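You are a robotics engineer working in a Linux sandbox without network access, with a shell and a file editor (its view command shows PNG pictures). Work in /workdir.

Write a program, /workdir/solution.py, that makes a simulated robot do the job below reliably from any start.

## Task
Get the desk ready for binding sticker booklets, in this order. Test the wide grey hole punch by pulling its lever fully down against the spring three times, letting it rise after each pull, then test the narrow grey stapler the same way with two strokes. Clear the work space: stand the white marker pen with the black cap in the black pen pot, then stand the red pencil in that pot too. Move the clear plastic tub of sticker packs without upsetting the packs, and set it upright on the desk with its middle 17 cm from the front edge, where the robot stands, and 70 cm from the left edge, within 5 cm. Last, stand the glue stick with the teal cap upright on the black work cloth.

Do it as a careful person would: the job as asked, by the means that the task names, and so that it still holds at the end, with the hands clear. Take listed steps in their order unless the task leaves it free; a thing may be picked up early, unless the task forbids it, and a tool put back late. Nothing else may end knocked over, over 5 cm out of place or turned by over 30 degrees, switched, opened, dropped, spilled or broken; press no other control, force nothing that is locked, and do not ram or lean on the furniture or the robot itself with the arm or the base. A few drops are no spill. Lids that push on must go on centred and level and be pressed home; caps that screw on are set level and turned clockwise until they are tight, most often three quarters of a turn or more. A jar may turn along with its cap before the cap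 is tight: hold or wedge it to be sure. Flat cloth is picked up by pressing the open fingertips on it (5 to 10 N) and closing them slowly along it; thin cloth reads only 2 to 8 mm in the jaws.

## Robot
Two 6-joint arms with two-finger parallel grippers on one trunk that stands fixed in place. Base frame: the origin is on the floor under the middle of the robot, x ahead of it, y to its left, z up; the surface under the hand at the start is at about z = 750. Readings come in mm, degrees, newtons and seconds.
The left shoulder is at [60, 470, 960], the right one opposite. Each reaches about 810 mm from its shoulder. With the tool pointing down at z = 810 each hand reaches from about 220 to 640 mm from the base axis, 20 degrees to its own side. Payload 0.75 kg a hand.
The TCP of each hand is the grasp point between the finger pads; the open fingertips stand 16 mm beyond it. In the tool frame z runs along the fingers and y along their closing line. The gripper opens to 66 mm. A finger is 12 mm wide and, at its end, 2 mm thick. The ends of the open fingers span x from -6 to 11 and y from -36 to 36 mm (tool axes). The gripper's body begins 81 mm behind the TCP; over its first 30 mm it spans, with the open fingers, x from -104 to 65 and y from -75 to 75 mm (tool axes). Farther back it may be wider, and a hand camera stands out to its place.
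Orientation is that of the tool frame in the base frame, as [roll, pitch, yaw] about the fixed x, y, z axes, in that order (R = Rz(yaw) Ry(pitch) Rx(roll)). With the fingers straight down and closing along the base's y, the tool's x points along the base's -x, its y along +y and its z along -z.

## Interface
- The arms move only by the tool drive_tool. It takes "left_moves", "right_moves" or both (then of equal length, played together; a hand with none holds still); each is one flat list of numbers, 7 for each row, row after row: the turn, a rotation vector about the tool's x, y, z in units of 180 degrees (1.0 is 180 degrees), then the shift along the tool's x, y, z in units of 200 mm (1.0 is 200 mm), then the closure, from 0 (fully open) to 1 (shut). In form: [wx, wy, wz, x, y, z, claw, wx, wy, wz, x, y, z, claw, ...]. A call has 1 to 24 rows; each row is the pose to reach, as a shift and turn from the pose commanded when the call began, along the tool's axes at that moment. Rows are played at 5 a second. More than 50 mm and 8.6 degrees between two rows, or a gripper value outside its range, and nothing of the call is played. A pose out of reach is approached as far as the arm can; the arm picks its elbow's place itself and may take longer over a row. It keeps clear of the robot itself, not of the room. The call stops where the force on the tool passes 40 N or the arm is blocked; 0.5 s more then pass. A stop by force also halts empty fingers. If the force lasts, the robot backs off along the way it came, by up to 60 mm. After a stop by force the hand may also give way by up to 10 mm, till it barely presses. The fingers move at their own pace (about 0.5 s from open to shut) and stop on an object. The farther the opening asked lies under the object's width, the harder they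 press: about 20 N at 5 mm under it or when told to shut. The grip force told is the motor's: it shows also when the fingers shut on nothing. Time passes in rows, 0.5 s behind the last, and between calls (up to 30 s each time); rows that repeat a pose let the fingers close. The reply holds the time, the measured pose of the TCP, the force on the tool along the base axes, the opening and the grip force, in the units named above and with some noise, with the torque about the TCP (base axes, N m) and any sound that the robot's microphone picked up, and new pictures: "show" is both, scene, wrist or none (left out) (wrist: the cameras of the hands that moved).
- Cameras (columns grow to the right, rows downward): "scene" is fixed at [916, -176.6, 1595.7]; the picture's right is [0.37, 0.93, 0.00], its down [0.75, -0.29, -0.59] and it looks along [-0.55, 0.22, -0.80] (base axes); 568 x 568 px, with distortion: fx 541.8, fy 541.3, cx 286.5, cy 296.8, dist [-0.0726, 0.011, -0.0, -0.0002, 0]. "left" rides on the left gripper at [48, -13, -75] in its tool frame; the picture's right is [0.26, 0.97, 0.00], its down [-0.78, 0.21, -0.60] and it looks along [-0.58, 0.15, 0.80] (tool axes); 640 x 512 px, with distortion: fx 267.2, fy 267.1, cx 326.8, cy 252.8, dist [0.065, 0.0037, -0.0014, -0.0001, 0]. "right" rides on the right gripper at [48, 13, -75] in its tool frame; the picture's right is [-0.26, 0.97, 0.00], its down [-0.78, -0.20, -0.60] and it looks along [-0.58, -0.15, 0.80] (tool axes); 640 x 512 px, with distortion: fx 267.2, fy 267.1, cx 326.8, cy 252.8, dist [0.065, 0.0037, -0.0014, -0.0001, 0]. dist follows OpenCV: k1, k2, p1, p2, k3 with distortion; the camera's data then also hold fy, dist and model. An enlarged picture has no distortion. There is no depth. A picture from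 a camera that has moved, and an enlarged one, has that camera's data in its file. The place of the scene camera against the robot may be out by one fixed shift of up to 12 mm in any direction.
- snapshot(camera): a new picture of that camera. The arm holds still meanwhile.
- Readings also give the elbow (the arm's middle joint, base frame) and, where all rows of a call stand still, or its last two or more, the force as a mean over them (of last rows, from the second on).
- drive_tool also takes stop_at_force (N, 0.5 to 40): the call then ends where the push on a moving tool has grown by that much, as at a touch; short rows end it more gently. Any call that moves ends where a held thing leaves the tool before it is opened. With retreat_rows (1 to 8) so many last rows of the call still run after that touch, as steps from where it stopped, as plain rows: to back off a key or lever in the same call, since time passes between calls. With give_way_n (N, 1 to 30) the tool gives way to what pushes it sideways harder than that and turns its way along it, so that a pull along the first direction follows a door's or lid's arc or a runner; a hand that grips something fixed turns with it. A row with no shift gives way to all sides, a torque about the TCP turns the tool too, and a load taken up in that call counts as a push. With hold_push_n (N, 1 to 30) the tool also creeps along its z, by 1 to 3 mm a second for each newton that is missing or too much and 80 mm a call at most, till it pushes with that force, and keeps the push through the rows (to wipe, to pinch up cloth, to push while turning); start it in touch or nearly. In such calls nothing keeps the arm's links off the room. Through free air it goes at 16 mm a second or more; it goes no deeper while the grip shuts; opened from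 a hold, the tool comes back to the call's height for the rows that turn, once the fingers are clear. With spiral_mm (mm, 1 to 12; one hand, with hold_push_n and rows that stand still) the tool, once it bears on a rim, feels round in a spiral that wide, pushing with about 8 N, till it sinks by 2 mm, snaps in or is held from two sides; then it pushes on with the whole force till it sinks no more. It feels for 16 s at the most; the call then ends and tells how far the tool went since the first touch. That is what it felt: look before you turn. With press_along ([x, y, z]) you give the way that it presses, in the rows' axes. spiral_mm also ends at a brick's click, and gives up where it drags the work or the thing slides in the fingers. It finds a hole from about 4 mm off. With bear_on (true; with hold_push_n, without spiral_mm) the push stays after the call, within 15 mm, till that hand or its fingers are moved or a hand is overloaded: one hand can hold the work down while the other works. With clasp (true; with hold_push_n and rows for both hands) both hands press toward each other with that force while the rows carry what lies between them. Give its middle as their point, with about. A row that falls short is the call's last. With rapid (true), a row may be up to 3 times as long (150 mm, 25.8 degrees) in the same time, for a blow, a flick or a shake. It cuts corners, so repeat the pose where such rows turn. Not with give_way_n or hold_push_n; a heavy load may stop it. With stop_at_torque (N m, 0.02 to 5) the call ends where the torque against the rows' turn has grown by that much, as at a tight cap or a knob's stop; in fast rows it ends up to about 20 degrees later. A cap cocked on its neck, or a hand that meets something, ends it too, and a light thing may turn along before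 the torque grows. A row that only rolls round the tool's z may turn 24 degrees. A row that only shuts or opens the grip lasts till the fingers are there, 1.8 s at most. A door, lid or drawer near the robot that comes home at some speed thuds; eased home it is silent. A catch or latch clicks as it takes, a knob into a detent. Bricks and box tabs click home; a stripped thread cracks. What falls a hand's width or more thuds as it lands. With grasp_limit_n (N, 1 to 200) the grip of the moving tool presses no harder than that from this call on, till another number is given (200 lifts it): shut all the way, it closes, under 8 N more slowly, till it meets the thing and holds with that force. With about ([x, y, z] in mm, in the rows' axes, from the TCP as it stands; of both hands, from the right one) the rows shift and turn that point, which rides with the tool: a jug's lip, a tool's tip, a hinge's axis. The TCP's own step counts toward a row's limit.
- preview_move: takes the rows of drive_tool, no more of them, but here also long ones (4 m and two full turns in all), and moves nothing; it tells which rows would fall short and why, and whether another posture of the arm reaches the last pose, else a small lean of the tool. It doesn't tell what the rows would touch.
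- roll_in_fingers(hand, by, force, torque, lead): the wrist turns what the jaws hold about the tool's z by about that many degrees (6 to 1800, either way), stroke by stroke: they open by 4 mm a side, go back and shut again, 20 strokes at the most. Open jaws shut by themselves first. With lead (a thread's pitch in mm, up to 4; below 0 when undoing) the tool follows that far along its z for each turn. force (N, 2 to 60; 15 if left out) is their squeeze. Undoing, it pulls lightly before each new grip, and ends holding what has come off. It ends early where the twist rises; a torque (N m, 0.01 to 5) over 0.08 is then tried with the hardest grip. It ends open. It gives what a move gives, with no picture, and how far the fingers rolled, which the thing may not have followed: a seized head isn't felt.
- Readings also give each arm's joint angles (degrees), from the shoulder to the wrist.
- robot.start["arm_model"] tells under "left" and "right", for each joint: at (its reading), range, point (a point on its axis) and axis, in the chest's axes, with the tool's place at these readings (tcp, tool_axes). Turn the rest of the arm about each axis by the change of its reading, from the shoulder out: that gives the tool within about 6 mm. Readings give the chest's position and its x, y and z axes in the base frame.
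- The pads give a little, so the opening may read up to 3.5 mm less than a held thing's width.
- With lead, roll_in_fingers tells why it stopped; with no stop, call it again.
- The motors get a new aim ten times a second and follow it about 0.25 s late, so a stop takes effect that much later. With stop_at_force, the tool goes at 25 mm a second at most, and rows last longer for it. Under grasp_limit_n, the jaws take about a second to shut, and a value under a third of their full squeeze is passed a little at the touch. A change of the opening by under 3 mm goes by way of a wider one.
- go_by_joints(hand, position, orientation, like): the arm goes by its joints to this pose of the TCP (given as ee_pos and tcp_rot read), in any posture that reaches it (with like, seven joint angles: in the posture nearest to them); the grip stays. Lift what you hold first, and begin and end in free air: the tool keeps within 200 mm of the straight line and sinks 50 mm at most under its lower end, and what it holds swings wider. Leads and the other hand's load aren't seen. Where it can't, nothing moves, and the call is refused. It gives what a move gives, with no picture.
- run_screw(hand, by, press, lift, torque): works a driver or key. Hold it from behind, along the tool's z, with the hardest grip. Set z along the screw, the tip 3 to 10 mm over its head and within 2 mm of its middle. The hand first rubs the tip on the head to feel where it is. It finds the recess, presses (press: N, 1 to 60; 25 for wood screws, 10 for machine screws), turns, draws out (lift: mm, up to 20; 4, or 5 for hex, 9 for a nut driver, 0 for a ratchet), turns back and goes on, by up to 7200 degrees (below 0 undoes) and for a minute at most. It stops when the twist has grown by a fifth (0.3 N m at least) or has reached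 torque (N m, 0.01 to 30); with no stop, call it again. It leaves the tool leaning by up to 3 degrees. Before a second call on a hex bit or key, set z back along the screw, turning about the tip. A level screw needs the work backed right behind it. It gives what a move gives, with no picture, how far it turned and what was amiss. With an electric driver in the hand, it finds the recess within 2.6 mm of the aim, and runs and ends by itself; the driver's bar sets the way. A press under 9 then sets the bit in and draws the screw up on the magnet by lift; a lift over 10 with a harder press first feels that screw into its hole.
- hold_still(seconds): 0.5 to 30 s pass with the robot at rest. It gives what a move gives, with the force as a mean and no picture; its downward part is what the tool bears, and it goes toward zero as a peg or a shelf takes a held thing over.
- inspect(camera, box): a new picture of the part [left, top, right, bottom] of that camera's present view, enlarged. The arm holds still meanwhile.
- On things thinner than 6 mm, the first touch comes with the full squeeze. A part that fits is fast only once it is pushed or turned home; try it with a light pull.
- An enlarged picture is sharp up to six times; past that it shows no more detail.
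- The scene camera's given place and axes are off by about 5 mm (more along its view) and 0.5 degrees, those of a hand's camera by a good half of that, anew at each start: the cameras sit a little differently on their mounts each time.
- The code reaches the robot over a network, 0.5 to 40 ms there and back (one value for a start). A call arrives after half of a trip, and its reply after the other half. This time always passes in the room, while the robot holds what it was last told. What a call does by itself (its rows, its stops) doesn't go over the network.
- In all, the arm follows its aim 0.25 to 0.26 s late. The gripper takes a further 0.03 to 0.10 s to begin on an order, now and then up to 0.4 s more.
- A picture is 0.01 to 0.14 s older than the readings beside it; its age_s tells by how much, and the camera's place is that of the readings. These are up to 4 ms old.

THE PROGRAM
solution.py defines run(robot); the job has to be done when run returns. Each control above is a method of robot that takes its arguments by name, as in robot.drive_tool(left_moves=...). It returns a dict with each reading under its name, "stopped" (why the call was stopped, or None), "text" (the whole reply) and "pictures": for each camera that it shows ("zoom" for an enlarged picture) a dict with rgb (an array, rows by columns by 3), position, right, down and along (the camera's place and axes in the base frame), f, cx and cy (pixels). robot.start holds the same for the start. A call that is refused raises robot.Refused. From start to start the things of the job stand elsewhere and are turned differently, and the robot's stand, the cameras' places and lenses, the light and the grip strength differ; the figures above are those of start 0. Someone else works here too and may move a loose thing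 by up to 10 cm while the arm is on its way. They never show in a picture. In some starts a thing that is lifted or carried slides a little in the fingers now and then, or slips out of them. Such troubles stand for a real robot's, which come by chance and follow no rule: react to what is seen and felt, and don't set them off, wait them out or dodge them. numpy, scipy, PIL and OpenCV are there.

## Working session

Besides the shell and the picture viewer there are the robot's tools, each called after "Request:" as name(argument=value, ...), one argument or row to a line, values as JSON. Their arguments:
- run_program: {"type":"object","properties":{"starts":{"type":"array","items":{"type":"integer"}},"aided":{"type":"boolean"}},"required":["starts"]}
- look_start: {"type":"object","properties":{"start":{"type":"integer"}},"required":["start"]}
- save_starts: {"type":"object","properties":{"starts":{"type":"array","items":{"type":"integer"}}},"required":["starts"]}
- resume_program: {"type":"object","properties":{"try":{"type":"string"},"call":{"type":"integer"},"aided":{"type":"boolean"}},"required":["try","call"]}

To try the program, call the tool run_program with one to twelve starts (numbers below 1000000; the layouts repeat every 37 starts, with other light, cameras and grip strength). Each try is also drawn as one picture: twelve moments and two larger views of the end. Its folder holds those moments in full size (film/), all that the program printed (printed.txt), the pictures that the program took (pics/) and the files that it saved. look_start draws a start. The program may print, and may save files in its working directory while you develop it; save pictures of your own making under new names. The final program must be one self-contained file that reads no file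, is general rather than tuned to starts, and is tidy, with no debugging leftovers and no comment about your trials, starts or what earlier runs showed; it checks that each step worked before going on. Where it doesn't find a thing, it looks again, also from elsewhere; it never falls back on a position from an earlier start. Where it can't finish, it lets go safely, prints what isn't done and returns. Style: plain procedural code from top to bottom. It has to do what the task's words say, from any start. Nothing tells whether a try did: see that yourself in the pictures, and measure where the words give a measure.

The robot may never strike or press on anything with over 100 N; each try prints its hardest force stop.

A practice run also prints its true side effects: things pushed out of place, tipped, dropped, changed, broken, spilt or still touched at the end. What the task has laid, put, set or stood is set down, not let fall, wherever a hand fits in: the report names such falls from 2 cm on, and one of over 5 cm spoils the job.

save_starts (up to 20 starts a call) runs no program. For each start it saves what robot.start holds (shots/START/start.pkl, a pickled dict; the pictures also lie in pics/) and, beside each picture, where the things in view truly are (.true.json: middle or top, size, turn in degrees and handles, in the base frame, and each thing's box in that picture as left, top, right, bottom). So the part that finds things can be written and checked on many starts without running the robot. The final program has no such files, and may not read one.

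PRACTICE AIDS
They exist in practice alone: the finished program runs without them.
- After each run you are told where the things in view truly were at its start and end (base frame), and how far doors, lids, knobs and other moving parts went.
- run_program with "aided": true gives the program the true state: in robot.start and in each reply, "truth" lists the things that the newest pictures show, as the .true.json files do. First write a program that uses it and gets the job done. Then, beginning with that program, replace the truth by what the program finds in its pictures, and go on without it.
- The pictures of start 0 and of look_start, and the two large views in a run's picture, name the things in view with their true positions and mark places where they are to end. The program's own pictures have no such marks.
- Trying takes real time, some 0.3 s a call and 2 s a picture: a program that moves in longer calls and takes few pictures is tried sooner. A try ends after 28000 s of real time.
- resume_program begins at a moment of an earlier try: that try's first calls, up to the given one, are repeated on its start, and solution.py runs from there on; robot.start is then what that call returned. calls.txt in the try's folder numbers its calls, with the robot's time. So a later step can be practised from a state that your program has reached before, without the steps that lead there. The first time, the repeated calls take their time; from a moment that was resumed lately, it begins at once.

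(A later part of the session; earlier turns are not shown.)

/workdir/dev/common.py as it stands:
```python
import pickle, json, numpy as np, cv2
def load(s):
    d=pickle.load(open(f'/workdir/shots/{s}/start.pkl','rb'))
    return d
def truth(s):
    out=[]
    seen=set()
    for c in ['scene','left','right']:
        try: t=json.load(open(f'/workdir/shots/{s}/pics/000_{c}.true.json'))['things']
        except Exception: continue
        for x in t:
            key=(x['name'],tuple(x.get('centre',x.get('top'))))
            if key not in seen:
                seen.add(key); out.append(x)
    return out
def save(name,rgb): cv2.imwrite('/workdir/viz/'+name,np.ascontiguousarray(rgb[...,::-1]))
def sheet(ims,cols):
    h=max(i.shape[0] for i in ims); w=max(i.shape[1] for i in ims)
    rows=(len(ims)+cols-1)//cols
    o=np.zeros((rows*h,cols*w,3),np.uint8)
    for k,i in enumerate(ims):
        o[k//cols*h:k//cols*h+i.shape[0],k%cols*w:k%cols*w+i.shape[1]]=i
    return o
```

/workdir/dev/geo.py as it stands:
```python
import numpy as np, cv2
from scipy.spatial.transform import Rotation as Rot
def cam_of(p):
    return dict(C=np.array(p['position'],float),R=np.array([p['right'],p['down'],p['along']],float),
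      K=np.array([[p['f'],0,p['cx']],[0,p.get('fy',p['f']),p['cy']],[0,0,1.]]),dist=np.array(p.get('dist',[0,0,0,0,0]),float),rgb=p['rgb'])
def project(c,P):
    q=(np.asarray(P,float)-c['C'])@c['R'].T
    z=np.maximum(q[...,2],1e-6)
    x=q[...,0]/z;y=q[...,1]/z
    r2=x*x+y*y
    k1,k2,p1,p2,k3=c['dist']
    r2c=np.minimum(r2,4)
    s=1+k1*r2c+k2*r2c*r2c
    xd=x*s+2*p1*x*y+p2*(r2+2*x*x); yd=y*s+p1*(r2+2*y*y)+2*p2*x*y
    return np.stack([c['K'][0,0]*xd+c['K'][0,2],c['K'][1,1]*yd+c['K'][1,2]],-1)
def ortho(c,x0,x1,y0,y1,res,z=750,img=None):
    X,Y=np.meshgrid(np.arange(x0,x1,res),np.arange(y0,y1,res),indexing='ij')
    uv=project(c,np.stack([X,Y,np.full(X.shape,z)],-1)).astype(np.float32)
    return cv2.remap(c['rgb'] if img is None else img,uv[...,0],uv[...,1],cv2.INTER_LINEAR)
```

```bash
cd /workdir/dev; cat > reg0.py <<'E'
from common import *
from geo import *
from scipy.optimize import least_squares
import time
RES=1.0
def wood(rgb):
    f=cv2.GaussianBlur(rgb.astype(np.float32),(0,0),0.8)+2
    a=np.log(f[...,0]/f[...,1]); b=np.log(f[...,1]/f[...,2])
    m=(a>0.15)&(a<0.7)&(b>0.1)&(b<0.75)&(f[...,0]>35)
    return m
def grain(o,m):
    g=np.log(o.astype(np.float32).sum(2)+10)
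    w=m.astype(np.float32)
    lo=cv2.GaussianBlur(g*w,(0,0),6)/(cv2.GaussianBlur(w,(0,0),6)+1e-3)
    return cv2.GaussianBlur(np.clip(g-lo,-.15,.15)*w,(0,0),1.0)
B=(100,800,-650,750)
def layer(c):
    o=ortho(c,*B,RES); m=cv2.erode(ortho(c,*B,RES,img=wood(c['rgb']).astype(np.uint8)),np.ones((5,5)))>0
    return grain(o,m),m
def match(c,ref,refm,S,P=24):
    g,m=layer(c); out=[]
    for i in range(P+S,g.shape[0]-P-S,20):
        for j in range(P+S,g.shape[1]-P-S,20):
            if m[i-P:i+P,j-P:j+P].mean()<0.8: continue
            r=cv2.matchTemplate(ref[i-P-S:i+P+S,j-P-S:j+P+S],g[i-P:i+P,j-P:j+P],cv2.TM_CCOEFF_NORMED)
            _,v,_,(b,a)=cv2.minMaxLoc(r)
            if a in(0,2*S) or b in(0,2*S): continue
            da=0.5*(r[a-1,b]-r[a+1,b])/(r[a-1,b]-2*v+r[a+1,b]-1e-9); db=0.5*(r[a,b-1]-r[a,b+1])/(r[a,b-1]-2*v+r[a,b+1]-1e-9)
            out.append((B[0]+i-.5,B[2]+j-.5,a-S+da,b-S+db,v))
    return np.array(out)
for s in range(0,16):
    d=load(s); sc=cam_of(d['pictures']['scene']); ref,refm=layer(sc)
    for h in ['left','right']:
        c0=cam_of(d['pictures'][h]); c=dict(c0); tcp=np.array(d[h+'_ee_pos']); x=np.zeros(6); t=time.time()
        def mk(x):
            D=Rot.from_rotvec(x[:3]/57.3).as_matrix(); cc=dict(c0); cc['R']=c0['R']@D.T; cc['C']=tcp+x[3:]+D@(c0['C']-tcp); return cc
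        for S in (50,12,5):
            M=match(c,ref,refm,S)
            if len(M)<5: break
            M=M[M[:,4]>0.5]
            if len(M)<5: break
            P=np.c_[M[:,:2],np.full(len(M),750)]; uv=project(c,P); Q=P.copy(); Q[:,:2]+=M[:,2:4]
            for fs in (10,3,1):
                r=least_squares(lambda x:np.r_[(project(mk(x),Q)-uv).ravel(),x[3:]/30],x,loss='cauchy',f_scale=fs); x=r.x
            c=mk(x)
        e=np.linalg.norm(r.fun[:-3].reshape(-1,2),axis=1)
        print(s,h,len(M),(e<1.5).sum(),'ncc %.2f'%np.median(M[:,4]) if len(M) else '', 'e %.2f'%np.median(e),x.round(1),'%.1fs'%(time.time()-t))
E
python3 reg0.py
```

```text
0 left 350 335 ncc 0.93 e 0.48 [-1.7  0.3  0.2 -7.2  5.  -3.1] 2.3s
0 right 154 147 ncc 0.96 e 0.16 [-1.7  4.  -3.5  2.  -8.6 -0.7] 1.4s
1 left 351 321 ncc 0.91 e 0.52 [ -3.7   0.5   2.6 -19.5 -16.    6.1] 2.2s
1 right 202 181 ncc 0.88 e 0.47 [ -1.3  -0.2   3.8  -6.3 -15.5  -3.3] 1.8s
2 left 404 360 ncc 0.91 e 0.44 [  2.9  -3.4  -2.2 -10.8  -4.   -0.2] 2.6s
2 right 209 184 ncc 0.89 e 0.33 [  0.9  -2.4  -1.4 -19.1  -5.9   6.7] 1.6s
3 left 256 239 ncc 0.94 e 0.24 [  0.4   2.3   2.6 -11.6   4.2   7.5] 2.6s
3 right 220 206 ncc 0.92 e 0.33 [-2.  -1.9 -2.6 -9.3 -4.   1.6] 1.5s
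4 left 472 457 ncc 0.95 e 0.28 [-2.5  1.8  3.8 -4.2 13.9  6.3] 2.0s
4 right 154 153 ncc 0.92 e 0.23 [ 0.  -0.   0.4 -1.1  6.3 -1.5] 1.4s
5 left 361 352 ncc 0.96 e 0.14 [ -1.4   2.3  -1.3 -11.9   6.2   3.9] 2.0s
5 right 195 185 ncc 0.91 e 0.32 [-1.  -2.5  1.1 -5.6  3.7 -2.2] 1.8s
6 left 347 313 ncc 0.94 e 0.59 [ -3.5   0.8  -0.3 -10.3 -15.8   2.8] 2.0s
6 right 108 95 ncc 0.88 e 0.66 [  3.   -1.2  -2.   -9.4 -14.8  13.7] 1.3s
7 left 313 294 ncc 0.91 e 0.19 [-4.7  1.4  1.2 -1.7 15.3  9.2] 1.9s
7 right 177 163 ncc 0.88 e 0.24 [-2.5 -2.3  1.3 -3.9  6.   5.5] 1.4s
8 left 363 342 ncc 0.96 e 0.28 [ 4.1 -1.2  0.1 13.2 17.1  1.9] 1.8s
8 right 112 97 ncc 0.88 e 0.78 [ 1.   1.2  4.1  6.1 12.   3.6] 1.4s
9 left 335 318 ncc 0.89 e 0.24 [ -1.    1.    2.1 -17.4   6.8   8.1] 2.0s
9 right 150 143 ncc 0.91 e 0.23 [  0.5   1.2   2.6 -14.9   1.6  -0.1] 1.5s
10 left 469 445 ncc 0.91 e 0.63 [ 2.8  2.3 -0.9  2.2 30.4 12.4] 2.3s
10 right 273 246 ncc 0.94 e 0.41 [ 2.1  0.   0.7 -9.8 15.2 11.7] 1.7s
11 left 511 489 ncc 0.93 e 0.54 [-1.3  1.3  0.9 -9.8 -0.6  3.3] 2.1s
11 right 90 89 ncc 0.95 e 0.16 [-3.6 -1.7 -2.9 -5.7 -7.   7.7] 2.0s
12 left 208 189 ncc 0.91 e 0.41 [-0.4 -2.3  1.8  2.6  1.   7.2] 2.5s
12 right 146 141 ncc 0.90 e 0.26 [-0.2 -0.3 -1.2  1.4  5.6  8.3] 2.4s
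13 left 297 280 ncc 0.96 e 0.27 [  0.9  -1.3  -4.6  -4.6 -10.2   2.8] 2.5s
13 right 183 169 ncc 0.94 e 0.32 [ -2.    2.1  -1.6  -0.1 -16.4  -1.8] 2.5s
14 left 369 355 ncc 0.94 e 0.37 [ 2.6  0.4 -2.1 -0.4  1.6  1.8] 3.6s
14 right 149 144 ncc 0.95 e 0.28 [ 0.1 -0.9 -0.6 -8.  -5.5  3.3] 2.4s
15 left 234 218 ncc 0.93 e 0.29 [-1.9  0.5 -2.   2.2 -4.9  0.8] 2.6s
15 right 131 116 ncc 0.86 e 0.33 [ 0.3 -1.7  3.3  2.6  1.1  1.4] 2.2s
```

```bash
cd /workdir; cat > solution.py <<'E'
import numpy as np, pickle, cv2
from scipy.spatial.transform import Rotation as Rot
def run(robot):
    st=robot.start
    print(type(st), list(st.keys()))
    print([a for a in dir(robot) if not a.startswith('_')])
    tr=st['truth']
    print(type(tr), str(tr)[:600])
    p=st['pictures']['scene']
    def proj(P):
        q=np.array([p['right'],p['down'],p['along']])@(np.array(P)-p['position'])
        return np.array([p['f']*q[0]/q[2]+p['cx'],p['f']*q[1]/q[2]+p['cy']])
    things=tr['things'] if isinstance(tr,dict) and 'things' in tr else tr
    for name,dz,h in [('pen pot',80,55),('hole punch',20,55),('stapler',10,55),('sticker tub',0,95),('glue stick',0,45),('marker pen',0,50)]:
        x=[t for t in things if t['name']==name][0]
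        u,v=proj(np.array(x.get('centre',x.get('top')))+[0,0,dz])
        r=robot.inspect(camera='scene',box=[int(u-h),int(v-h),int(u+h),int(v+h)])
        z=r['pictures']['zoom']
        print(name,{k:(v.shape if k=='rgb' else v) for k,v in z.items()},r.get('clock'),r['text'][:300])
    r=robot.drive_tool(left_moves=[0,0,0,0,0,0.1,0, 0,0,0,0,0,0.2,0.5],show='wrist')
    print({k:v for k,v in r.items() if k not in('pictures','truth')})
    r=robot.drive_tool(left_moves=[0,0,0,0,0,0,1]*3,show='wrist')
    print(r['text'])
    r=robot.preview_move(left_moves=[0,0,0,-2,0,0,1])
    print(r)
    r=robot.snapshot(camera='left')
    print(list(r.keys()),r['text'])
E
```

```text
(no output)
```

Request:
run_program(
  starts=[0],
  aided=true,
)

```text
start 0: the program ran to its end; ended at 3 s after 10 calls; force stops 0; side effects: none; picture: runs/003_start0/film.png
truly, at the start (base frame, mm): hole punch lever middle [330.0, -60.0, 808.0], turned to -0.0 degrees (shut 0.0, open 16.0); stapler arm middle [360.0, 119.0, 791.0], turned to -0.0 degrees (shut 0.0, open 9.0); marker pen middle [421.0, 214.0, 759.0], turned -102.0 degrees; pen pot top [524.0, 351.0, 754.0], turned -131.0 degrees; pencil middle [325.0, 366.0, 754.0], turned -59.0 degrees; sticker tub middle [639.0, 127.0, 783.0], turned -135.0 degrees; desk front strip top [275.0, 100.0, 750.0], turned -90.0 degrees; glue stick middle [332.0, -181.0, 798.0], turned 101.0 degrees; work cloth middle [567.0, -189.0, 751.0]; hole punch middle [340.0, -60.0, 769.0], turned -90.0 degrees; stapler middle [360.0, 120.0, 766.0], turned -90.0 degrees; pen middle [505.0, 331.0, 825.0], turned 51.0 degrees; pencil middle [534.0, 321.0, 839.0], turned 110.0 degrees; pen middle [496.0, 355.0, 825.0],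 turned -11.0 degrees; pencil middle [513.0, 381.0, 839.0], turned -69.0 degrees; pen middle [551.0, 345.0, 825.0], turned 165.0 degrees
truly, at the end (base frame, mm): hole punch lever middle [330.0, -60.0, 808.0], turned to -0.0 degrees (shut 0.0, open 16.0); stapler arm middle [360.0, 119.0, 791.0], turned to -0.0 degrees (shut 0.0, open 9.0); marker pen middle [421.0, 214.0, 759.0], turned -102.0 degrees; pen pot top [524.0, 351.0, 754.0], turned -131.0 degrees; pencil middle [325.0, 366.0, 754.0], turned -59.0 degrees; sticker tub middle [639.0, 127.0, 783.0], turned -135.0 degrees; desk front strip top [275.0, 100.0, 750.0], turned -90.0 degrees; glue stick middle [332.0, -181.0, 798.0], turned 101.0 degrees; work cloth middle [567.0, -189.0, 751.0]; hole punch middle [340.0, -60.0, 769.0], turned -90.0 degrees; stapler middle [360.0, 120.0, 766.0], turned -90.0 degrees; pen middle [505.0, 331.0, 825.0], turned 51.0 degrees; pen middle [496.0, 355.0, 825.0], turned -11.0 degrees; pencil middle [534.0, 321.0, 839.0], turned 110.0 degrees; pencil middle [513.0, 381.0, 839.0], turned -69.0 degrees; pen middle [551.0, 345.0, 825.0], turned 165.0 degrees
truly, parts that move: hole punch lever turns from 0 (shut) to 16 (open) degrees: -0 at the start, -0 to -0 on the way, -0 at the end; stapler arm turns from 0 (shut) to 9 (open) degrees: -0 at the start, -0 to -0 on the way, -0 at the end
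 1: the arm is stretched; short by 207.0 mm and 0.0 degrees; no clear posture reaches the last pose from here)', 'truth': [{'name': 'hole punch lever', 'centre': [330.0, -60.0, 808.0], 'handles': [[303.0, -60.0, 822.0]], 'moves': 'turns', 'axis': [0.0, -1.0, 0.0], 'pivot': [369.0, -60.0, 784.0], 'now': -0.0, 'shut_open': [0.0, 16.0]}, {'name': 'stapler arm', 'centre': [360.0, 119.0, 791.0], 'handles': [[360.0, 160.0, 806.0]], 'moves': 'turns', 'axis': [-1.0, 0.0, 0.0], 'pivot': [360.0, 61.0, 774.0], 'now': -0.0, 'shut_open': [0.0, 9.0]}, {'name': 'marker pen', 'centre': [421.0, 214.0, 759.0], 'size': [135.0, 20.0, 18.0], 'yaw': -102.0, 'tilt': 0, 'foot_top_z': [750.0, 768.0]}, {'name': 'pen pot', 'top': [524.0, 351.0, 754.0], 'size': [55.0, 55.0], 'yaw': -131.0}, {'name': 'pencil', 'centre': [325.0, 366.0, 754.0], 'size': [172.0, 8.0, 8.0], 'yaw': -59.0, 'tilt': 0, 'foot_top_z': [750.0, 758.0]}, {'name': 'sticker tub', 'centre': [639.0, 127.0, 783.0], 'size': [219.0, 148.0, 66.0], 'yaw': -135.0, 'tilt': 0, 'foot_top_z': [750.0, 816.0]}, {'name': 'desk front strip', 'top': [275.0, 100.0, 750.0], 'size': [1500.0, 230.0], 'yaw': -90.0}, {'name': 'glue stick', 'centre': [332.0, -181.0, 798.0], 'size': [25.0, 24.0, 97.0], 'yaw': 101.0, 'tilt': 0, 'foot_top_z': [750.0, 847.0]}, {'name': 'work cloth', 'centre': [567.0, -189.0, 751.0], 'corners': [[690.0, 5.0, 751.0], [428.0, 27.0, 753.0], [428.0, -373.0, 754.0], [692.0, -393.0, 751.0]], 'top_z': 755.0}, {'name': 'hole punch', 'centre': [340.0, -60.0, 769.0], 'size': [115.0, 105.0, 38.0], 'yaw': -90.0, 'tilt': 0, 'foot_top_z': [750.0, 788.0]}, {'name': 'stapler', 'centre': [360.0, 120.0, 766.0], 'size': [150.0, 38.0, 32.0], 'yaw': -90.0, 'tilt': 0, 'foot_top_z': [750.0, 782.0]}, {'name': 'pen', 'centre': [505.0, 331.0, 825.0], 'size':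 [142.0, 12.0, 10.0], 'yaw': 51.0, 'tilt': 97, 'foot_top_z': [753.0, 896.0]}, {'name': 'pen', 'centre': [496.0, 355.0, 825.0], 'size': [142.0, 12.0, 10.0], 'yaw': -11.0, 'tilt': 83, 'foot_top_z': [753.0, 896.0]}, {'name': 'pencil', 'centre': [534.0, 321.0, 839.0], 'size': [172.0, 8.0, 8.0], 'yaw': 110.0, 'tilt': 96, 'foot_top_z': [753.0, 925.0]}, {'name': 'pencil', 'centre': [513.0, 381.0, 839.0], 'size': [172.0, 8.0, 8.0], 'yaw': -69.0, 'tilt': 83, 'foot_top_z': [753.0, 925.0]}, {'name': 'pen', 'centre': [551.0, 345.0, 825.0], 'size': [142.0, 12.0, 10.0], 'yaw': 165.0, 'tilt': 91, 'foot_top_z': [753.0, 896.0]}], 'pictures': {}}
['stopped', 'text', 'taken', 'truth', 'pictures'] taken
```

```bash
cd /workdir; ls runs/003_start0 runs/003_start0/*/ | head -70; cat runs/003_start0/calls.txt | cut -c1-200; head -c 5500 runs/003_start0/printed.txt | cut -c1-900
```

```text
runs/003_start0:
calls.txt
film
film.png
pics
printed.txt
solution.py

runs/003_start0/film/:
00_0s.png
01_0s.png
02_0s.png
03_0s.png
04_0s.png
05_0s.png
06_3s.png
07_3s.png
08_3s.png
09_3s.png
10_3s.png
11_3s.png

runs/003_start0/pics/:
000_left.json
000_left.png
000_right.json
000_right.png
000_scene.json
000_scene.png
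001_zoom.json
001_zoom.png
002_zoom.json
002_zoom.png
003_zoom.json
003_zoom.png
004_zoom.json
004_zoom.png
005_zoom.json
005_zoom.png
006_zoom.json
006_zoom.png
007_left.json
007_left.png
008_left.json
008_left.png
010_left.json
010_left.png
1 0.1 s inspect
2 0.1 s inspect
3 0.2 s inspect
4 0.2 s inspect
5 0.2 s inspect
6 0.3 s inspect
7 1.7 s drive_tool
8 3.1 s drive_tool
9 3.1 s preview_move
10 3.1 s snapshot
<class 'dict'> ['stopped', 'text', 'clock', 'left_ee_pos', 'left_tcp_rot', 'left_ft_force', 'left_wrist_torque', 'left_gripper_width', 'left_grasp_force', 'left_joint angles', 'left_elbow', 'right_ee_pos', 'right_tcp_rot', 'right_ft_force', 'right_wrist_torque', 'right_gripper_width', 'right_grasp_force', 'right_joint angles', 'right_elbow', 'chest position', 'chest axes', 'truth', 'pictures', 'arm_model']
['Refused', 'start']
<class 'list'> [{'name': 'hole punch lever', 'centre': [330.0, -60.0, 808.0], 'handles': [[303.0, -60.0, 822.0]], 'moves': 'turns', 'axis': [0.0, -1.0, 0.0], 'pivot': [369.0, -60.0, 784.0], 'now': -0.0, 'shut_open': [0.0, 16.0]}, {'name': 'stapler arm', 'centre': [360.0, 119.0, 791.0], 'handles': [[360.0, 160.0, 806.0]], 'moves': 'turns', 'axis': [-1.0, 0.0, 0.0], 'pivot': [360.0, 61.0, 774.0], 'now': -0.0, 'shut_open': [0.0, 9.0]}, {'name': 'marker pen', 'centre': [421.0, 214.0, 759.0], 'size': [135.0, 20.0, 18.0], 'yaw': -102.0, 'tilt': 0, 'foot_top_z': [750.0, 768.0]}, {'name': 'pen pot', 'top': [524.0, 3
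pen pot {'position': array([ 916. , -176.6, 1595.7]), 'right': array([0.3663, 0.9305, 0.    ]), 'down': array([ 0.7484, -0.2946, -0.5942]), 'along': array([-0.553 ,  0.2176, -0.8043]), 'f': 2708.8, 'cx': -721.4, 'cy': 277.8, 'age_s': 0.053, 'rgb': (568, 568, 3)} None 5.00 times; it has an f, cx and cy of its own
hole punch {'position': array([ 916. , -176.6, 1595.7]), 'right': array([0.3663, 0.9305, 0.    ]), 'down': array([ 0.7484, -0.2946, -0.5942]), 'along': array([-0.553 ,  0.2176, -0.8043]), 'f': 2786.0, 'cx': 575.6, 'cy': 246.6, 'age_s': 0.093, 'rgb': (568, 568, 3)} None 5.14 times; it has an f, cx and cy of its own
stapler {'position': array([ 916. , -176.6, 1595.7]), 'right': array([0.3663, 0.9305, 0.    ]), 'down': array([ 0.7484, -0.2946, -0.5942]), 'along': array([-0.553 ,  0.2176, -0.8043]), 'f': 2786.0, 'cx': 90.2, 'cy': 329.3, 'age_s': 0.056, 'rgb': (568, 568, 3)} None 5.14 times; it has an f, cx and cy of its own
sticker tub {'position': array([ 916. , -176.6, 1595.7]), 'right': array([0.3663, 0.9305, 0.    ]), 'down': array([ 0.7484, -0.2946, -0.5942]), 'along': array([-0.553 ,  0.2176, -0.8043]), 'f': 1579.2, 'cx': -47.9, 'cy': -59.0, 'age_s': 0.096, 'rgb': (568, 568, 3)} None 2.91 times; it has an f, cx and cy of its own
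glue stick {'position': array([ 916. , -176.6, 1595.7]), 'right': array([0.3663, 0.9305, 0.    ]), 'down': array([ 0.7484, -0.2946, -0.5942]), 'along': array([-0.553 ,  0.2176, -0.8043]), 'f': 3373.1, 'cx': 1057.6, 'cy': 150.9, 'age_s': 0.069, 'rgb': (568, 568, 3)} None 6.23 times; it has an f, cx and cy of its own
marker pen {'position': array([ 916. , -176.6, 1595.7]), 'right': array([0.3663, 0.9305, 0.    ]), 'down': array([ 0.7484, -0.2946, -0.5942]), 'along': array([-0.553 ,  0.2176, -0.8043]), 'f': 3051.6, 'cx': -256.5, 'cy': 254.4, 'age_s': 0.042, 'rgb': (568, 568, 3)} None 5.63 times; it has an f, cx and cy of its own
{'stopped': None, 'text': "clock: 1.7\nleft_ee_pos: [338.9, 246.2, 1062.9]\nleft_tcp_rot: [179.2, -0.9, 179.9]\nleft_ft_force: [10.4, -8.5, 6.4]\nleft_wrist_torque: [0.28, 0.32, 0.03]\nleft_gripper_width: 32.8\nleft_grasp_force: 0.1\nleft_joint angles: [38.7, 0.5, 0.0, 88.9, 0.0, 91.8, 38.6]\nleft_elbow: [107.8, 430.7, 1256.2]\nright_ee_pos: [350.2, -52.9, 999.9]\nright_tcp_rot: [-179.4, -0.5, -179.9]\nright_ft_force: [5.7, 8.3, 5.3]\nright_wrist_torque: [-0.17, 0.23, 0.02]\nright_gripper_width: 66.1\nright_grasp_force: 0.0\nright_joint angles: [55.2, 32.5, 0.0, 54.0, 0.1, 94.3, 55.0]\nright_elbow: [182.2, -298.3, 1180.5]\nleft joints allow a turn about the tool's z of: [210.0, -130.0]\nchest position: [0.0, 0.0, 960.1]\nchest axes: [[1.0, 0.0, 0.0], [0.0, 1.0, 0.0], [0.0, 0.0, 1.0]]", 'clock': 1.7, 'left_ee_pos': [338.9, 246.2, 1062.9], 'left_tcp_rot': [179.2, -0.9, 179.9], 'left_ft_for
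clock: 3.1
left_ee_pos: [338.9, 246.3, 1063.0]
left_tcp_rot: [179.2, -0.9, 179.9]
left_ft_force: [2.3, -3.6, -1.1]
left_mean force: [4.52, -4.5, 0.56]
left_wrist_torque: [-0.06, -0.1, 0.02]
left_gripper_width: 0.1
left_grasp_force: 16.2
left_joint angles: [38.7, 0.5, 0.0, 88.9, 0.0, 91.8, 38.6]
left_elbow: [107.5, 432.9, 1258.8]
right_ee_pos: [350.1, -52.9, 999.8]
right_tcp_rot: [-179.4, -0.5, -179.9]
right_ft_force: [5.0, 7.3, 3.4]
right_mean force: [5.19, 7.17, 3.86]
right_wrist_torque: [-0.17, 0.25, -0.01]
right_gripper_width: 66.1
right_grasp_force: 0.0
right_joint angles: [55.2, 32.5, 0.0, 54.0, 0.1, 94.3, 55.0]
right_elbow: [182.2, -298.3, 1180.5]
left joints allow a turn about the tool's z of: [210.0, -130.0]
chest position: [0.0, 0.0, 960.1]
chest axes: [[1.0, 0.0, 0.0], [0.0, 1.0, 0.0], [0.0, 0.0, 1.0]]
{'stopped': None, 'text': 'left hand would fall short: row 1 (row 1: the arm is stretched; short by 207.0 mm and 0.0 degrees; no c
```

```bash
cd /workdir/dev; python3 -c "
from common import *
ims=[cv2.imread(f'../runs/003_start0/pics/00{i}_zoom.png')[...,::-1] for i in range(1,7)]
save('z.png',sheet(ims,3))
ims=[cv2.imread(f'../runs/003_start0/pics/00{i}_left.png')[...,::-1] for i in (0,7,8)]
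save('w.png',sheet(ims,3))
"
```

```text
(no output)
```

View /workdir/viz/z.png

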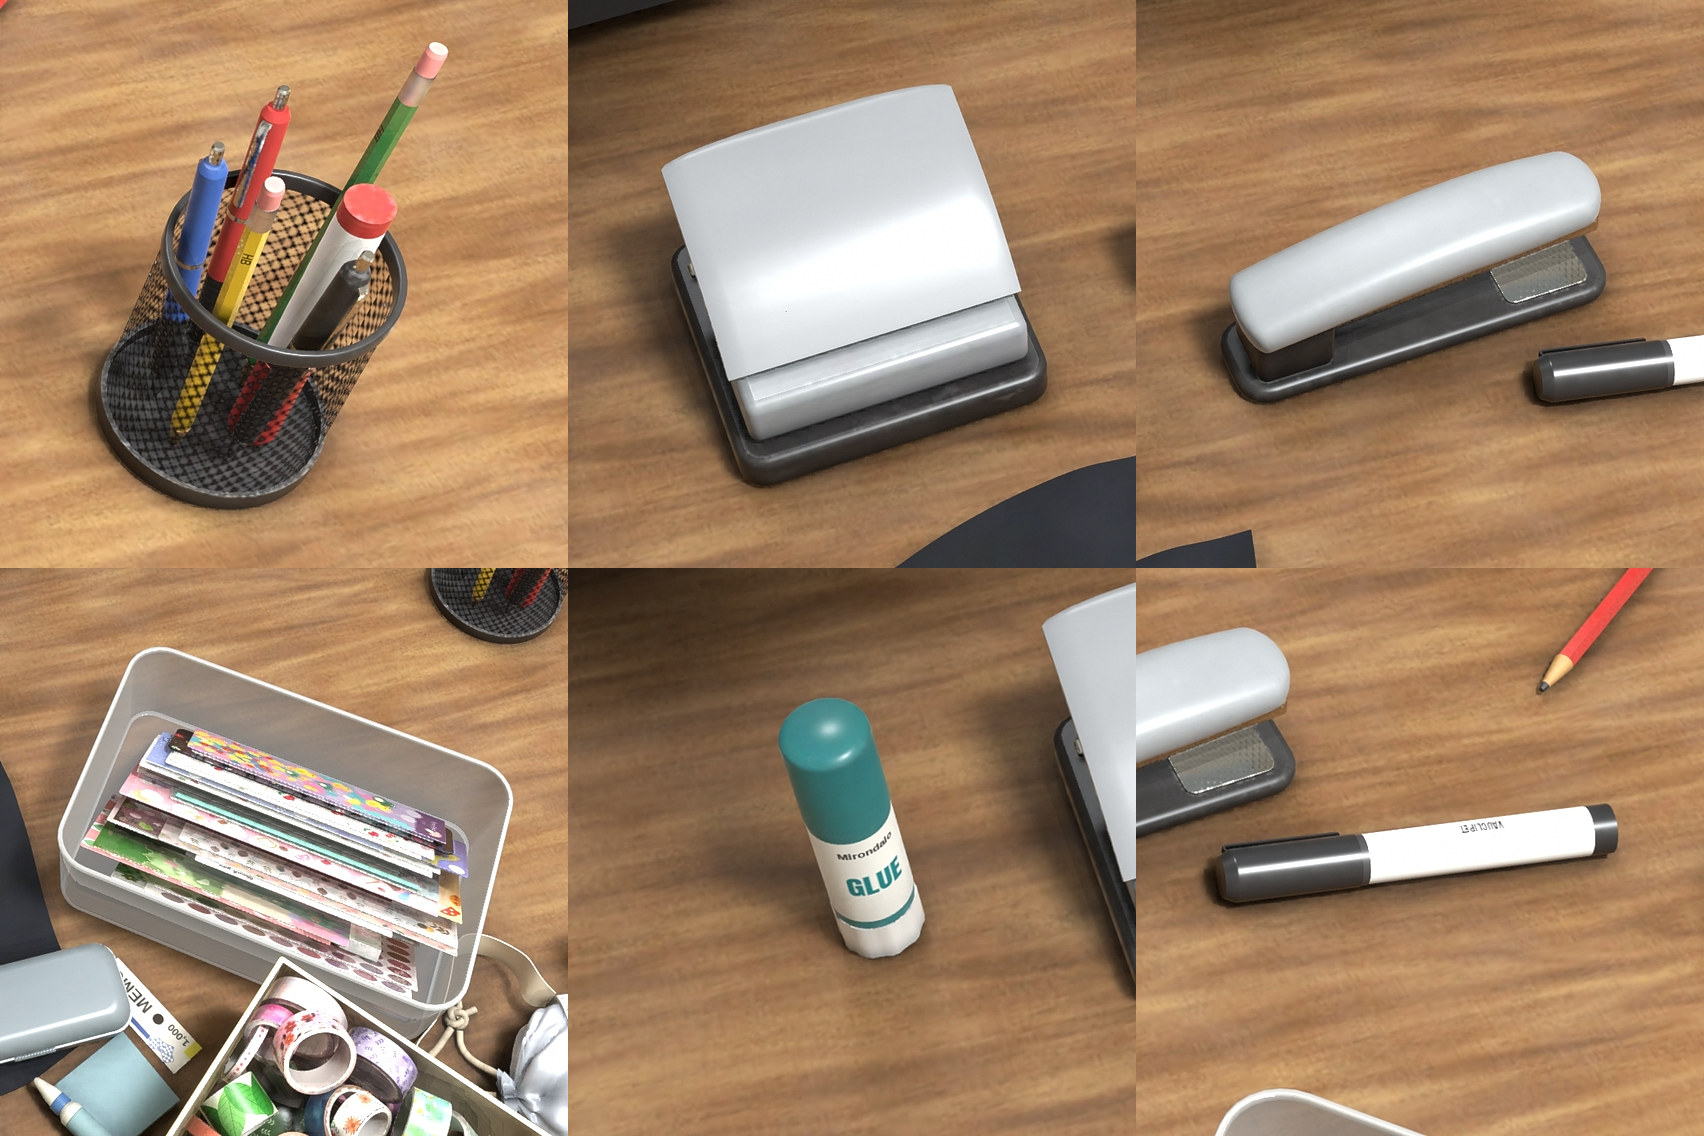

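View /workdir/viz/w.png

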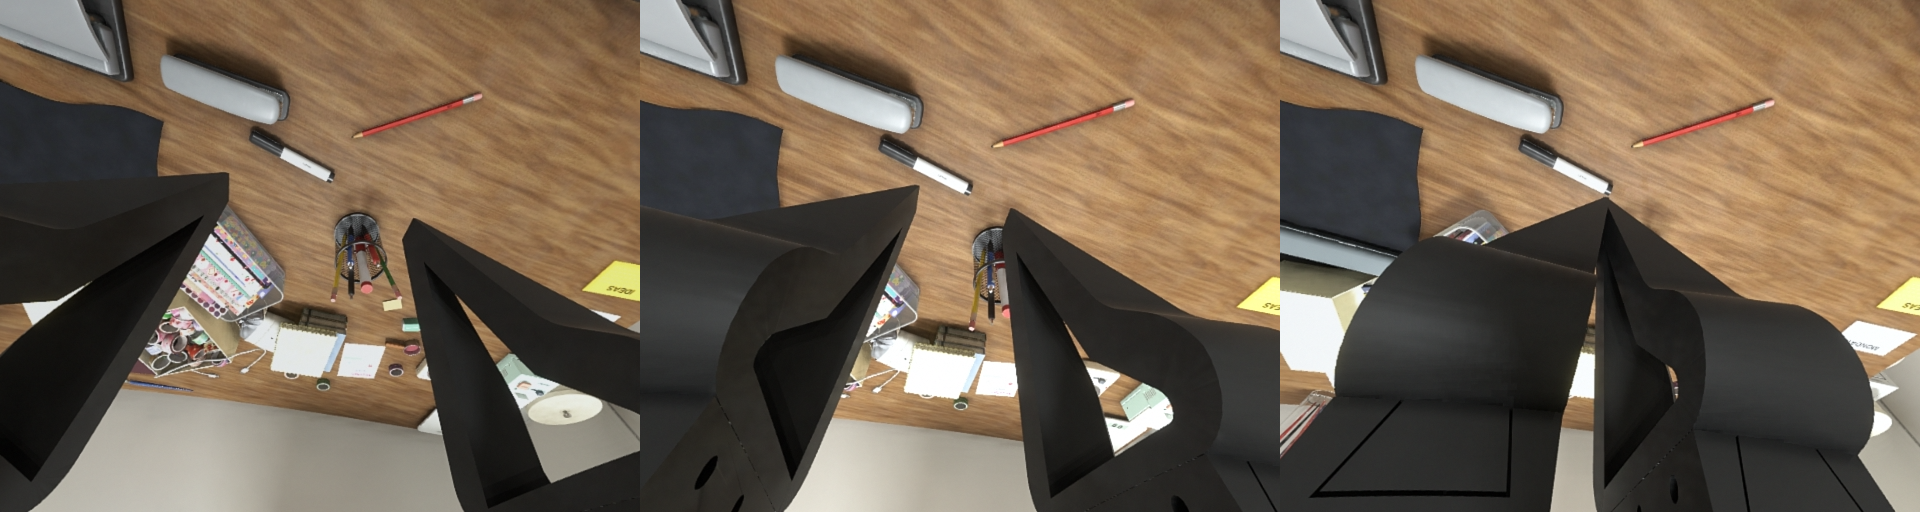

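```bash
cd /workdir/dev
cat > explore_lib.py <<'E'
import numpy as np, pickle, cv2
from scipy.spatial.transform import Rotation as Rot
def rz(a): return Rot.from_euler('z',a,degrees=True).as_matrix()
def ry(a): return Rot.from_euler('y',a,degrees=True).as_matrix()
SIDE={'left':-1,'right':1}
def fk(h,q):
    s=SIDE[h]; A=rz(s*q[0]); B=A@ry(q[1]); C=B@ry(q[2]); R=C@rz(s*q[3])@ry(q[4])@rz(s*q[5])
    return np.array([60,-470*s,960.])+B@[60,0,300]+C@[0,0,300]+R@[0,0,200],R
LO=np.array([-175,-104,2,-175,-105,-175]);HI=np.array([175,70,178,175,126,175])
def ik(h,p,R):
    s=SIDE[h]; w=p-R[:,2]*200-[60,-470*s,960]; a=np.degrees(np.arctan2(w[1],w[0])); r=np.hypot(*w[:2]); d=np.hypot(r,w[2]); U=np.hypot(60,300)
    if d>U+300-1: return None
    el=np.degrees(np.arccos((d*d-U*U-300**2)/(2*U*300))); sh=np.degrees(np.arctan2(r,w[2])-np.arccos((d*d+U*U-300**2)/(2*U*d))); o=np.degrees(np.arctan2(60,300))
    q1=sh-o;q2=el+o
    e=Rot.from_matrix((rz(a)@ry(q1+q2)).T@R).as_euler('ZYZ',degrees=True)
    q=np.array([s*a,q1,q2,s*e[0],e[1],s*e[2]])
    return q if (q>LO).all() and (q<HI).all() else None
G={}
LOG=[]
def note(r,tag=''):
    if 'clock' in r: G['r']=r
    d={k:v for k,v in r.items() if k!='pictures'}; d['pictures']={c:{k:v for k,v in p.items() if k!='rgb'} for c,p in r['pictures'].items()}
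    G['n']+=1; d['n']=G['n']; d['tag']=tag; d['aim']={h:(a[0].copy(),a[1].copy()) for h,a in G['aim'].items()}
    LOG.append(d); return r
def pose(h):
    r=G['r']; return np.array(r[h+'_ee_pos']),Rot.from_euler('xyz',r[h+'_tcp_rot'],degrees=True).as_matrix()
def joints(h): return np.delete(G['r'][h+'_joint angles'],2)
def init(robot):
    G.update(robot=robot,r=robot.start,n=-1,claw={'left':0,'right':0}); G['aim']={h:pose(h) for h in SIDE}; note(robot.start)
def play(h,path,claw=None,tag='',**kw):
    if claw is not None: G['claw'][h]=claw
    for i in range(0,len(path),24):
        p0,R0=G['aim'][h]; rows=[]
        for p,R in path[i:i+24]:
            rows+=list(Rot.from_matrix(R0.T@R).as_rotvec()/np.pi)+list(R0.T@(p-p0)/200)+[G['claw'][h]]
        k=dict(kw)
        if i+24<len(path): k.pop('show',None)
        G['aim'][h]=(p,R)
        r=note(G['robot'].drive_tool(**{h+'_moves':[float(x) for x in rows]},**k),tag)
        if r['stopped']:
            print('stopped',tag,r['stopped']); G['aim'][h]=pose(h); break
    return r
def line(h,p,R=None,step=30,turn=6,rest=1,**kw):
    p0,R0=G['aim'][h]; R=R0 if R is None else R; p=np.array(p,float); w=Rot.from_matrix(R0.T@R).as_rotvec()
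    n=int(max(np.linalg.norm(p-p0)/step,np.degrees(np.linalg.norm(w))/turn))+1
    return play(h,[(p0+(p-p0)*t,R0@Rot.from_rotvec(w*t).as_matrix()) for t in list(np.arange(1,n+1)/n)+[1]*rest],**kw)
def swing(h,p,R,**kw):
    q0=ik(h,*G['aim'][h]); q1=ik(h,np.array(p,float),R)
    if q1 is None: print('unreachable',p); return None
    for n in range(1,200):
        path=[fk(h,q0+(q1-q0)*t) for t in np.arange(n+1)/n]
        if all(np.linalg.norm(a[0]-b[0])<40 and Rot.from_matrix(a[1].T@b[1]).magnitude()<np.radians(8) for a,b in zip(path,path[1:])): break
    return play(h,path[1:]+path[-1:],**kw)
def down(az=0,tilt=0,roll=0): return rz(az)@ry(180-tilt)@rz(roll)
def dump(): pickle.dump(LOG,open('log.pkl','wb'))
E
cat explore_lib.py > ../solution.py; cat >> ../solution.py <<'E'
def run(robot):
    init(robot)
    for i in range(2):
        for j in range(2):
            note(robot.inspect(camera='scene',box=[284*i,100+234*j-50*(1-j)*0,284*i+284,100+234*j+234]),'tile')
    rng=np.random.default_rng(1)
    swing('right',[330,-330,1050],down(0,0,0),show='wrist',tag='park')
    # downward poses
    for k in range(22):
        for _ in range(100):
            p=np.array([rng.uniform(280,560),rng.uniform(50,450),rng.uniform(980,1080)]); R=down(rng.uniform(-180,180),rng.uniform(0,25),0); R=R@rz(rng.uniform(-180,180))
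            q=ik('left',p,R)
            if q is not None and abs(q[5])<160 and q[4]>25 and q[4]<120: break
        swing('left',p,R,show='wrist',tag='down')
    # flipped insertion poses
    for k in range(8):
        for _ in range(100):
            p=np.array([rng.uniform(480,620),rng.uniform(250,450),rng.uniform(1020,1100)]); R=down(rng.uniform(-60,30),rng.uniform(40,55),180)
            q=ik('left',p,R)
            if q is not None and 120<q[5]<172 and q[4]>15: break
        swing('left',p,R,show='wrist',tag='flip')
    swing('right',[380,-150,1050],down(60,70,180-20),show='wrist',tag='watch')
    swing('right',[380,-200,1050],down(60,50,0),show='wrist',tag='watch')
    swing('left',[400,250,1000],down(0,0,0),show='wrist',tag='down')
    swing('right',[380,-50,1000],down(90,55,0),show='wrist',tag='watch')
    swing('right',[330,-330,1050],down(0,0,0),show='wrist',tag='park')
    # small steps
    for d in [(3,0,0)]*4+[(-3,0,0)]*4+[(0,3,0)]*4+[(0,-3,0)]*4+[(0,0,-3)]*4+[(0,0,3)]*6:
        line('left',G['aim']['left'][0]+d,show='wrist',tag='small')
    line('left',[330,330,900],show='wrist',tag='low')
    line('left',[330,330,830],show='wrist',tag='low')
    line('left',[330,330,800],show='wrist',tag='low')
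    line('left',[330,330,1000],show='wrist',tag='low')
    dump()
E
cd ..
```

```text
(no output)
```

Request:
run_program(
  starts=[0,4],
)

```text
start 0: the program ran to its end; ended at 158 s after 74 calls; force stops 0; side effects: none; picture: runs/004_start0/film.png
truly, at the start (base frame, mm): hole punch lever middle [330.0, -60.0, 808.0], turned to -0.0 degrees (shut 0.0, open 16.0); stapler arm middle [360.0, 119.0, 791.0], turned to -0.0 degrees (shut 0.0, open 9.0); marker pen middle [421.0, 214.0, 759.0], turned -102.0 degrees; pen pot top [524.0, 351.0, 754.0], turned -131.0 degrees; pencil middle [325.0, 366.0, 754.0], turned -59.0 degrees; sticker tub middle [639.0, 127.0, 783.0], turned -135.0 degrees; desk front strip top [275.0, 100.0, 750.0], turned -90.0 degrees; glue stick middle [332.0, -181.0, 798.0], turned 101.0 degrees; work cloth middle [567.0, -189.0, 751.0]; hole punch middle [340.0, -60.0, 769.0], turned -90.0 degrees; stapler middle [360.0, 120.0, 766.0], turned -90.0 degrees; pen middle [505.0, 331.0, 825.0], turned 51.0 degrees; pencil middle [534.0, 321.0, 839.0], turned 110.0 degrees; pen middle [496.0, 355.0, 825.0], turned -11.0 degrees; pencil middle [513.0, 381.0, 839.0], turned -69.0 degrees; pen middle [551.0, 345.0, 825.0], turned 165.0 degrees
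truly, at the end (base frame, mm): hole punch lever middle [330.0, -60.0, 808.0], turned to -0.0 degrees (shut 0.0, open 16.0); stapler arm middle [360.0, 119.0, 791.0], turned to -0.0 degrees (shut 0.0, open 9.0); marker pen middle [421.0, 214.0, 759.0], turned -102.0 degrees; pen pot top [524.0, 351.0, 754.0], turned -131.0 degrees; pencil middle [325.0, 366.0, 754.0], turned -59.0 degrees; sticker tub middle [639.0, 127.0, 783.0], turned -135.0 degrees; desk front strip top [275.0, 100.0, 750.0], turned -90.0 degrees; glue stick middle [332.0, -181.0, 798.0], turned 101.0 degrees; work cloth middle [567.0, -189.0, 751.0]; pen middle [496.0, 355.0, 825.0], turned -11.0 degrees; pen middle [505.0, 331.0, 825.0], turned 51.0 degrees; pencil middle [513.0, 381.0, 839.0], turned -69.0 degrees; pencil middle [534.0, 321.0, 839.0], turned 110.0 degrees; marker pen middle [537.0, 362.0, 821.0], turned -25.0 degrees; pen middle [551.0, 345.0, 825.0], turned 165.0 degrees; pen pot middle [524.0, 351.0, 799.0], turned -131.0 degrees
truly, parts that move: hole punch lever turns from 0 (shut) to 16 (open) degrees: -0 at the start, -0 to -0 on the way, -0 at the end; stapler arm turns from 0 (shut) to 9 (open) degrees: -0 at the start, -0 to -0 on the way, -0 at the end

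start 4: the program ran to its end; ended at 158 s after 74 calls; force stops 0; side effects: none; picture: runs/004_start4/film.png
truly, at the start (base frame, mm): hole punch lever middle [330.0, -110.0, 808.0], turned to -0.0 degrees (shut 0.0, open 16.0); stapler arm middle [360.0, 69.0, 791.0], turned to -0.0 degrees (shut 0.0, open 9.0); marker pen middle [449.0, 245.0, 759.0], turned -78.0 degrees; pen pot top [569.0, 400.0, 754.0], turned -98.0 degrees; pencil middle [244.0, 285.0, 754.0], turned 133.0 degrees; sticker tub middle [639.0, 77.0, 783.0], turned -135.0 degrees; desk front strip top [275.0, 50.0, 750.0], turned -90.0 degrees; glue stick middle [378.0, -215.0, 798.0], turned 40.0 degrees; work cloth middle [567.0, -239.0, 751.0]; hole punch middle [340.0, -110.0, 769.0], turned -90.0 degrees; stapler middle [360.0, 70.0, 766.0], turned -90.0 degrees; pen middle [543.0, 388.0, 825.0], turned 22.0 degrees; pencil middle [544.0, 419.0, 839.0], turned -36.0 degrees; pen middle [564.0, 372.0, 825.0], turned 84.0 degrees; pebble sticker pack middle [628.0, 52.0, 781.0], turned -135.0 degrees; rosy sticker pack middle [640.0, 37.0, 787.0], turned -135.0 degrees
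truly, at the end (base frame, mm): hole punch lever middle [330.0, -110.0, 808.0], turned to -0.0 degrees (shut 0.0, open 16.0); stapler arm middle [360.0, 69.0, 791.0], turned to -0.0 degrees (shut 0.0, open 9.0); marker pen middle [449.0, 245.0, 759.0], turned -78.0 degrees; pen pot top [569.0, 400.0, 754.0], turned -98.0 degrees; pencil middle [244.0, 285.0, 754.0], turned 133.0 degrees; sticker tub middle [639.0, 77.0, 783.0], turned -135.0 degrees; desk front strip top [275.0, 50.0, 750.0], turned -90.0 degrees; glue stick middle [378.0, -215.0, 798.0], turned 40.0 degrees; work cloth middle [567.0, -239.0, 751.0]; pen middle [543.0, 388.0, 825.0], turned 22.0 degrees; pencil middle [544.0, 419.0, 839.0], turned -36.0 degrees; pen middle [564.0, 372.0, 825.0], turned 84.0 degrees; pencil middle [594.0, 380.0, 839.0], turned 143.0 degrees; marker pen middle [574.0, 416.0, 821.0], turned 8.0 degrees; pen pot middle [569.0, 400.0, 799.0], turned -98.0 degrees; pen middle [595.0, 410.0, 825.0], turned -162.0 degrees
truly, parts that move: hole punch lever turns from 0 (shut) to 16 (open) degrees: -0 at the start, -0 to -0 on the way, -0 at the end; stapler arm turns from 0 (shut) to 9 (open) degrees: -0 at the start, -0 to -0 on the way, -0 at the end
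```

```bash
cd /workdir; ls runs; ls runs/*start4 | head
```

```text
003_start0
004_start0
004_start4
calls.txt
film
film.png
log.pkl
pics
printed.txt
solution.py
```

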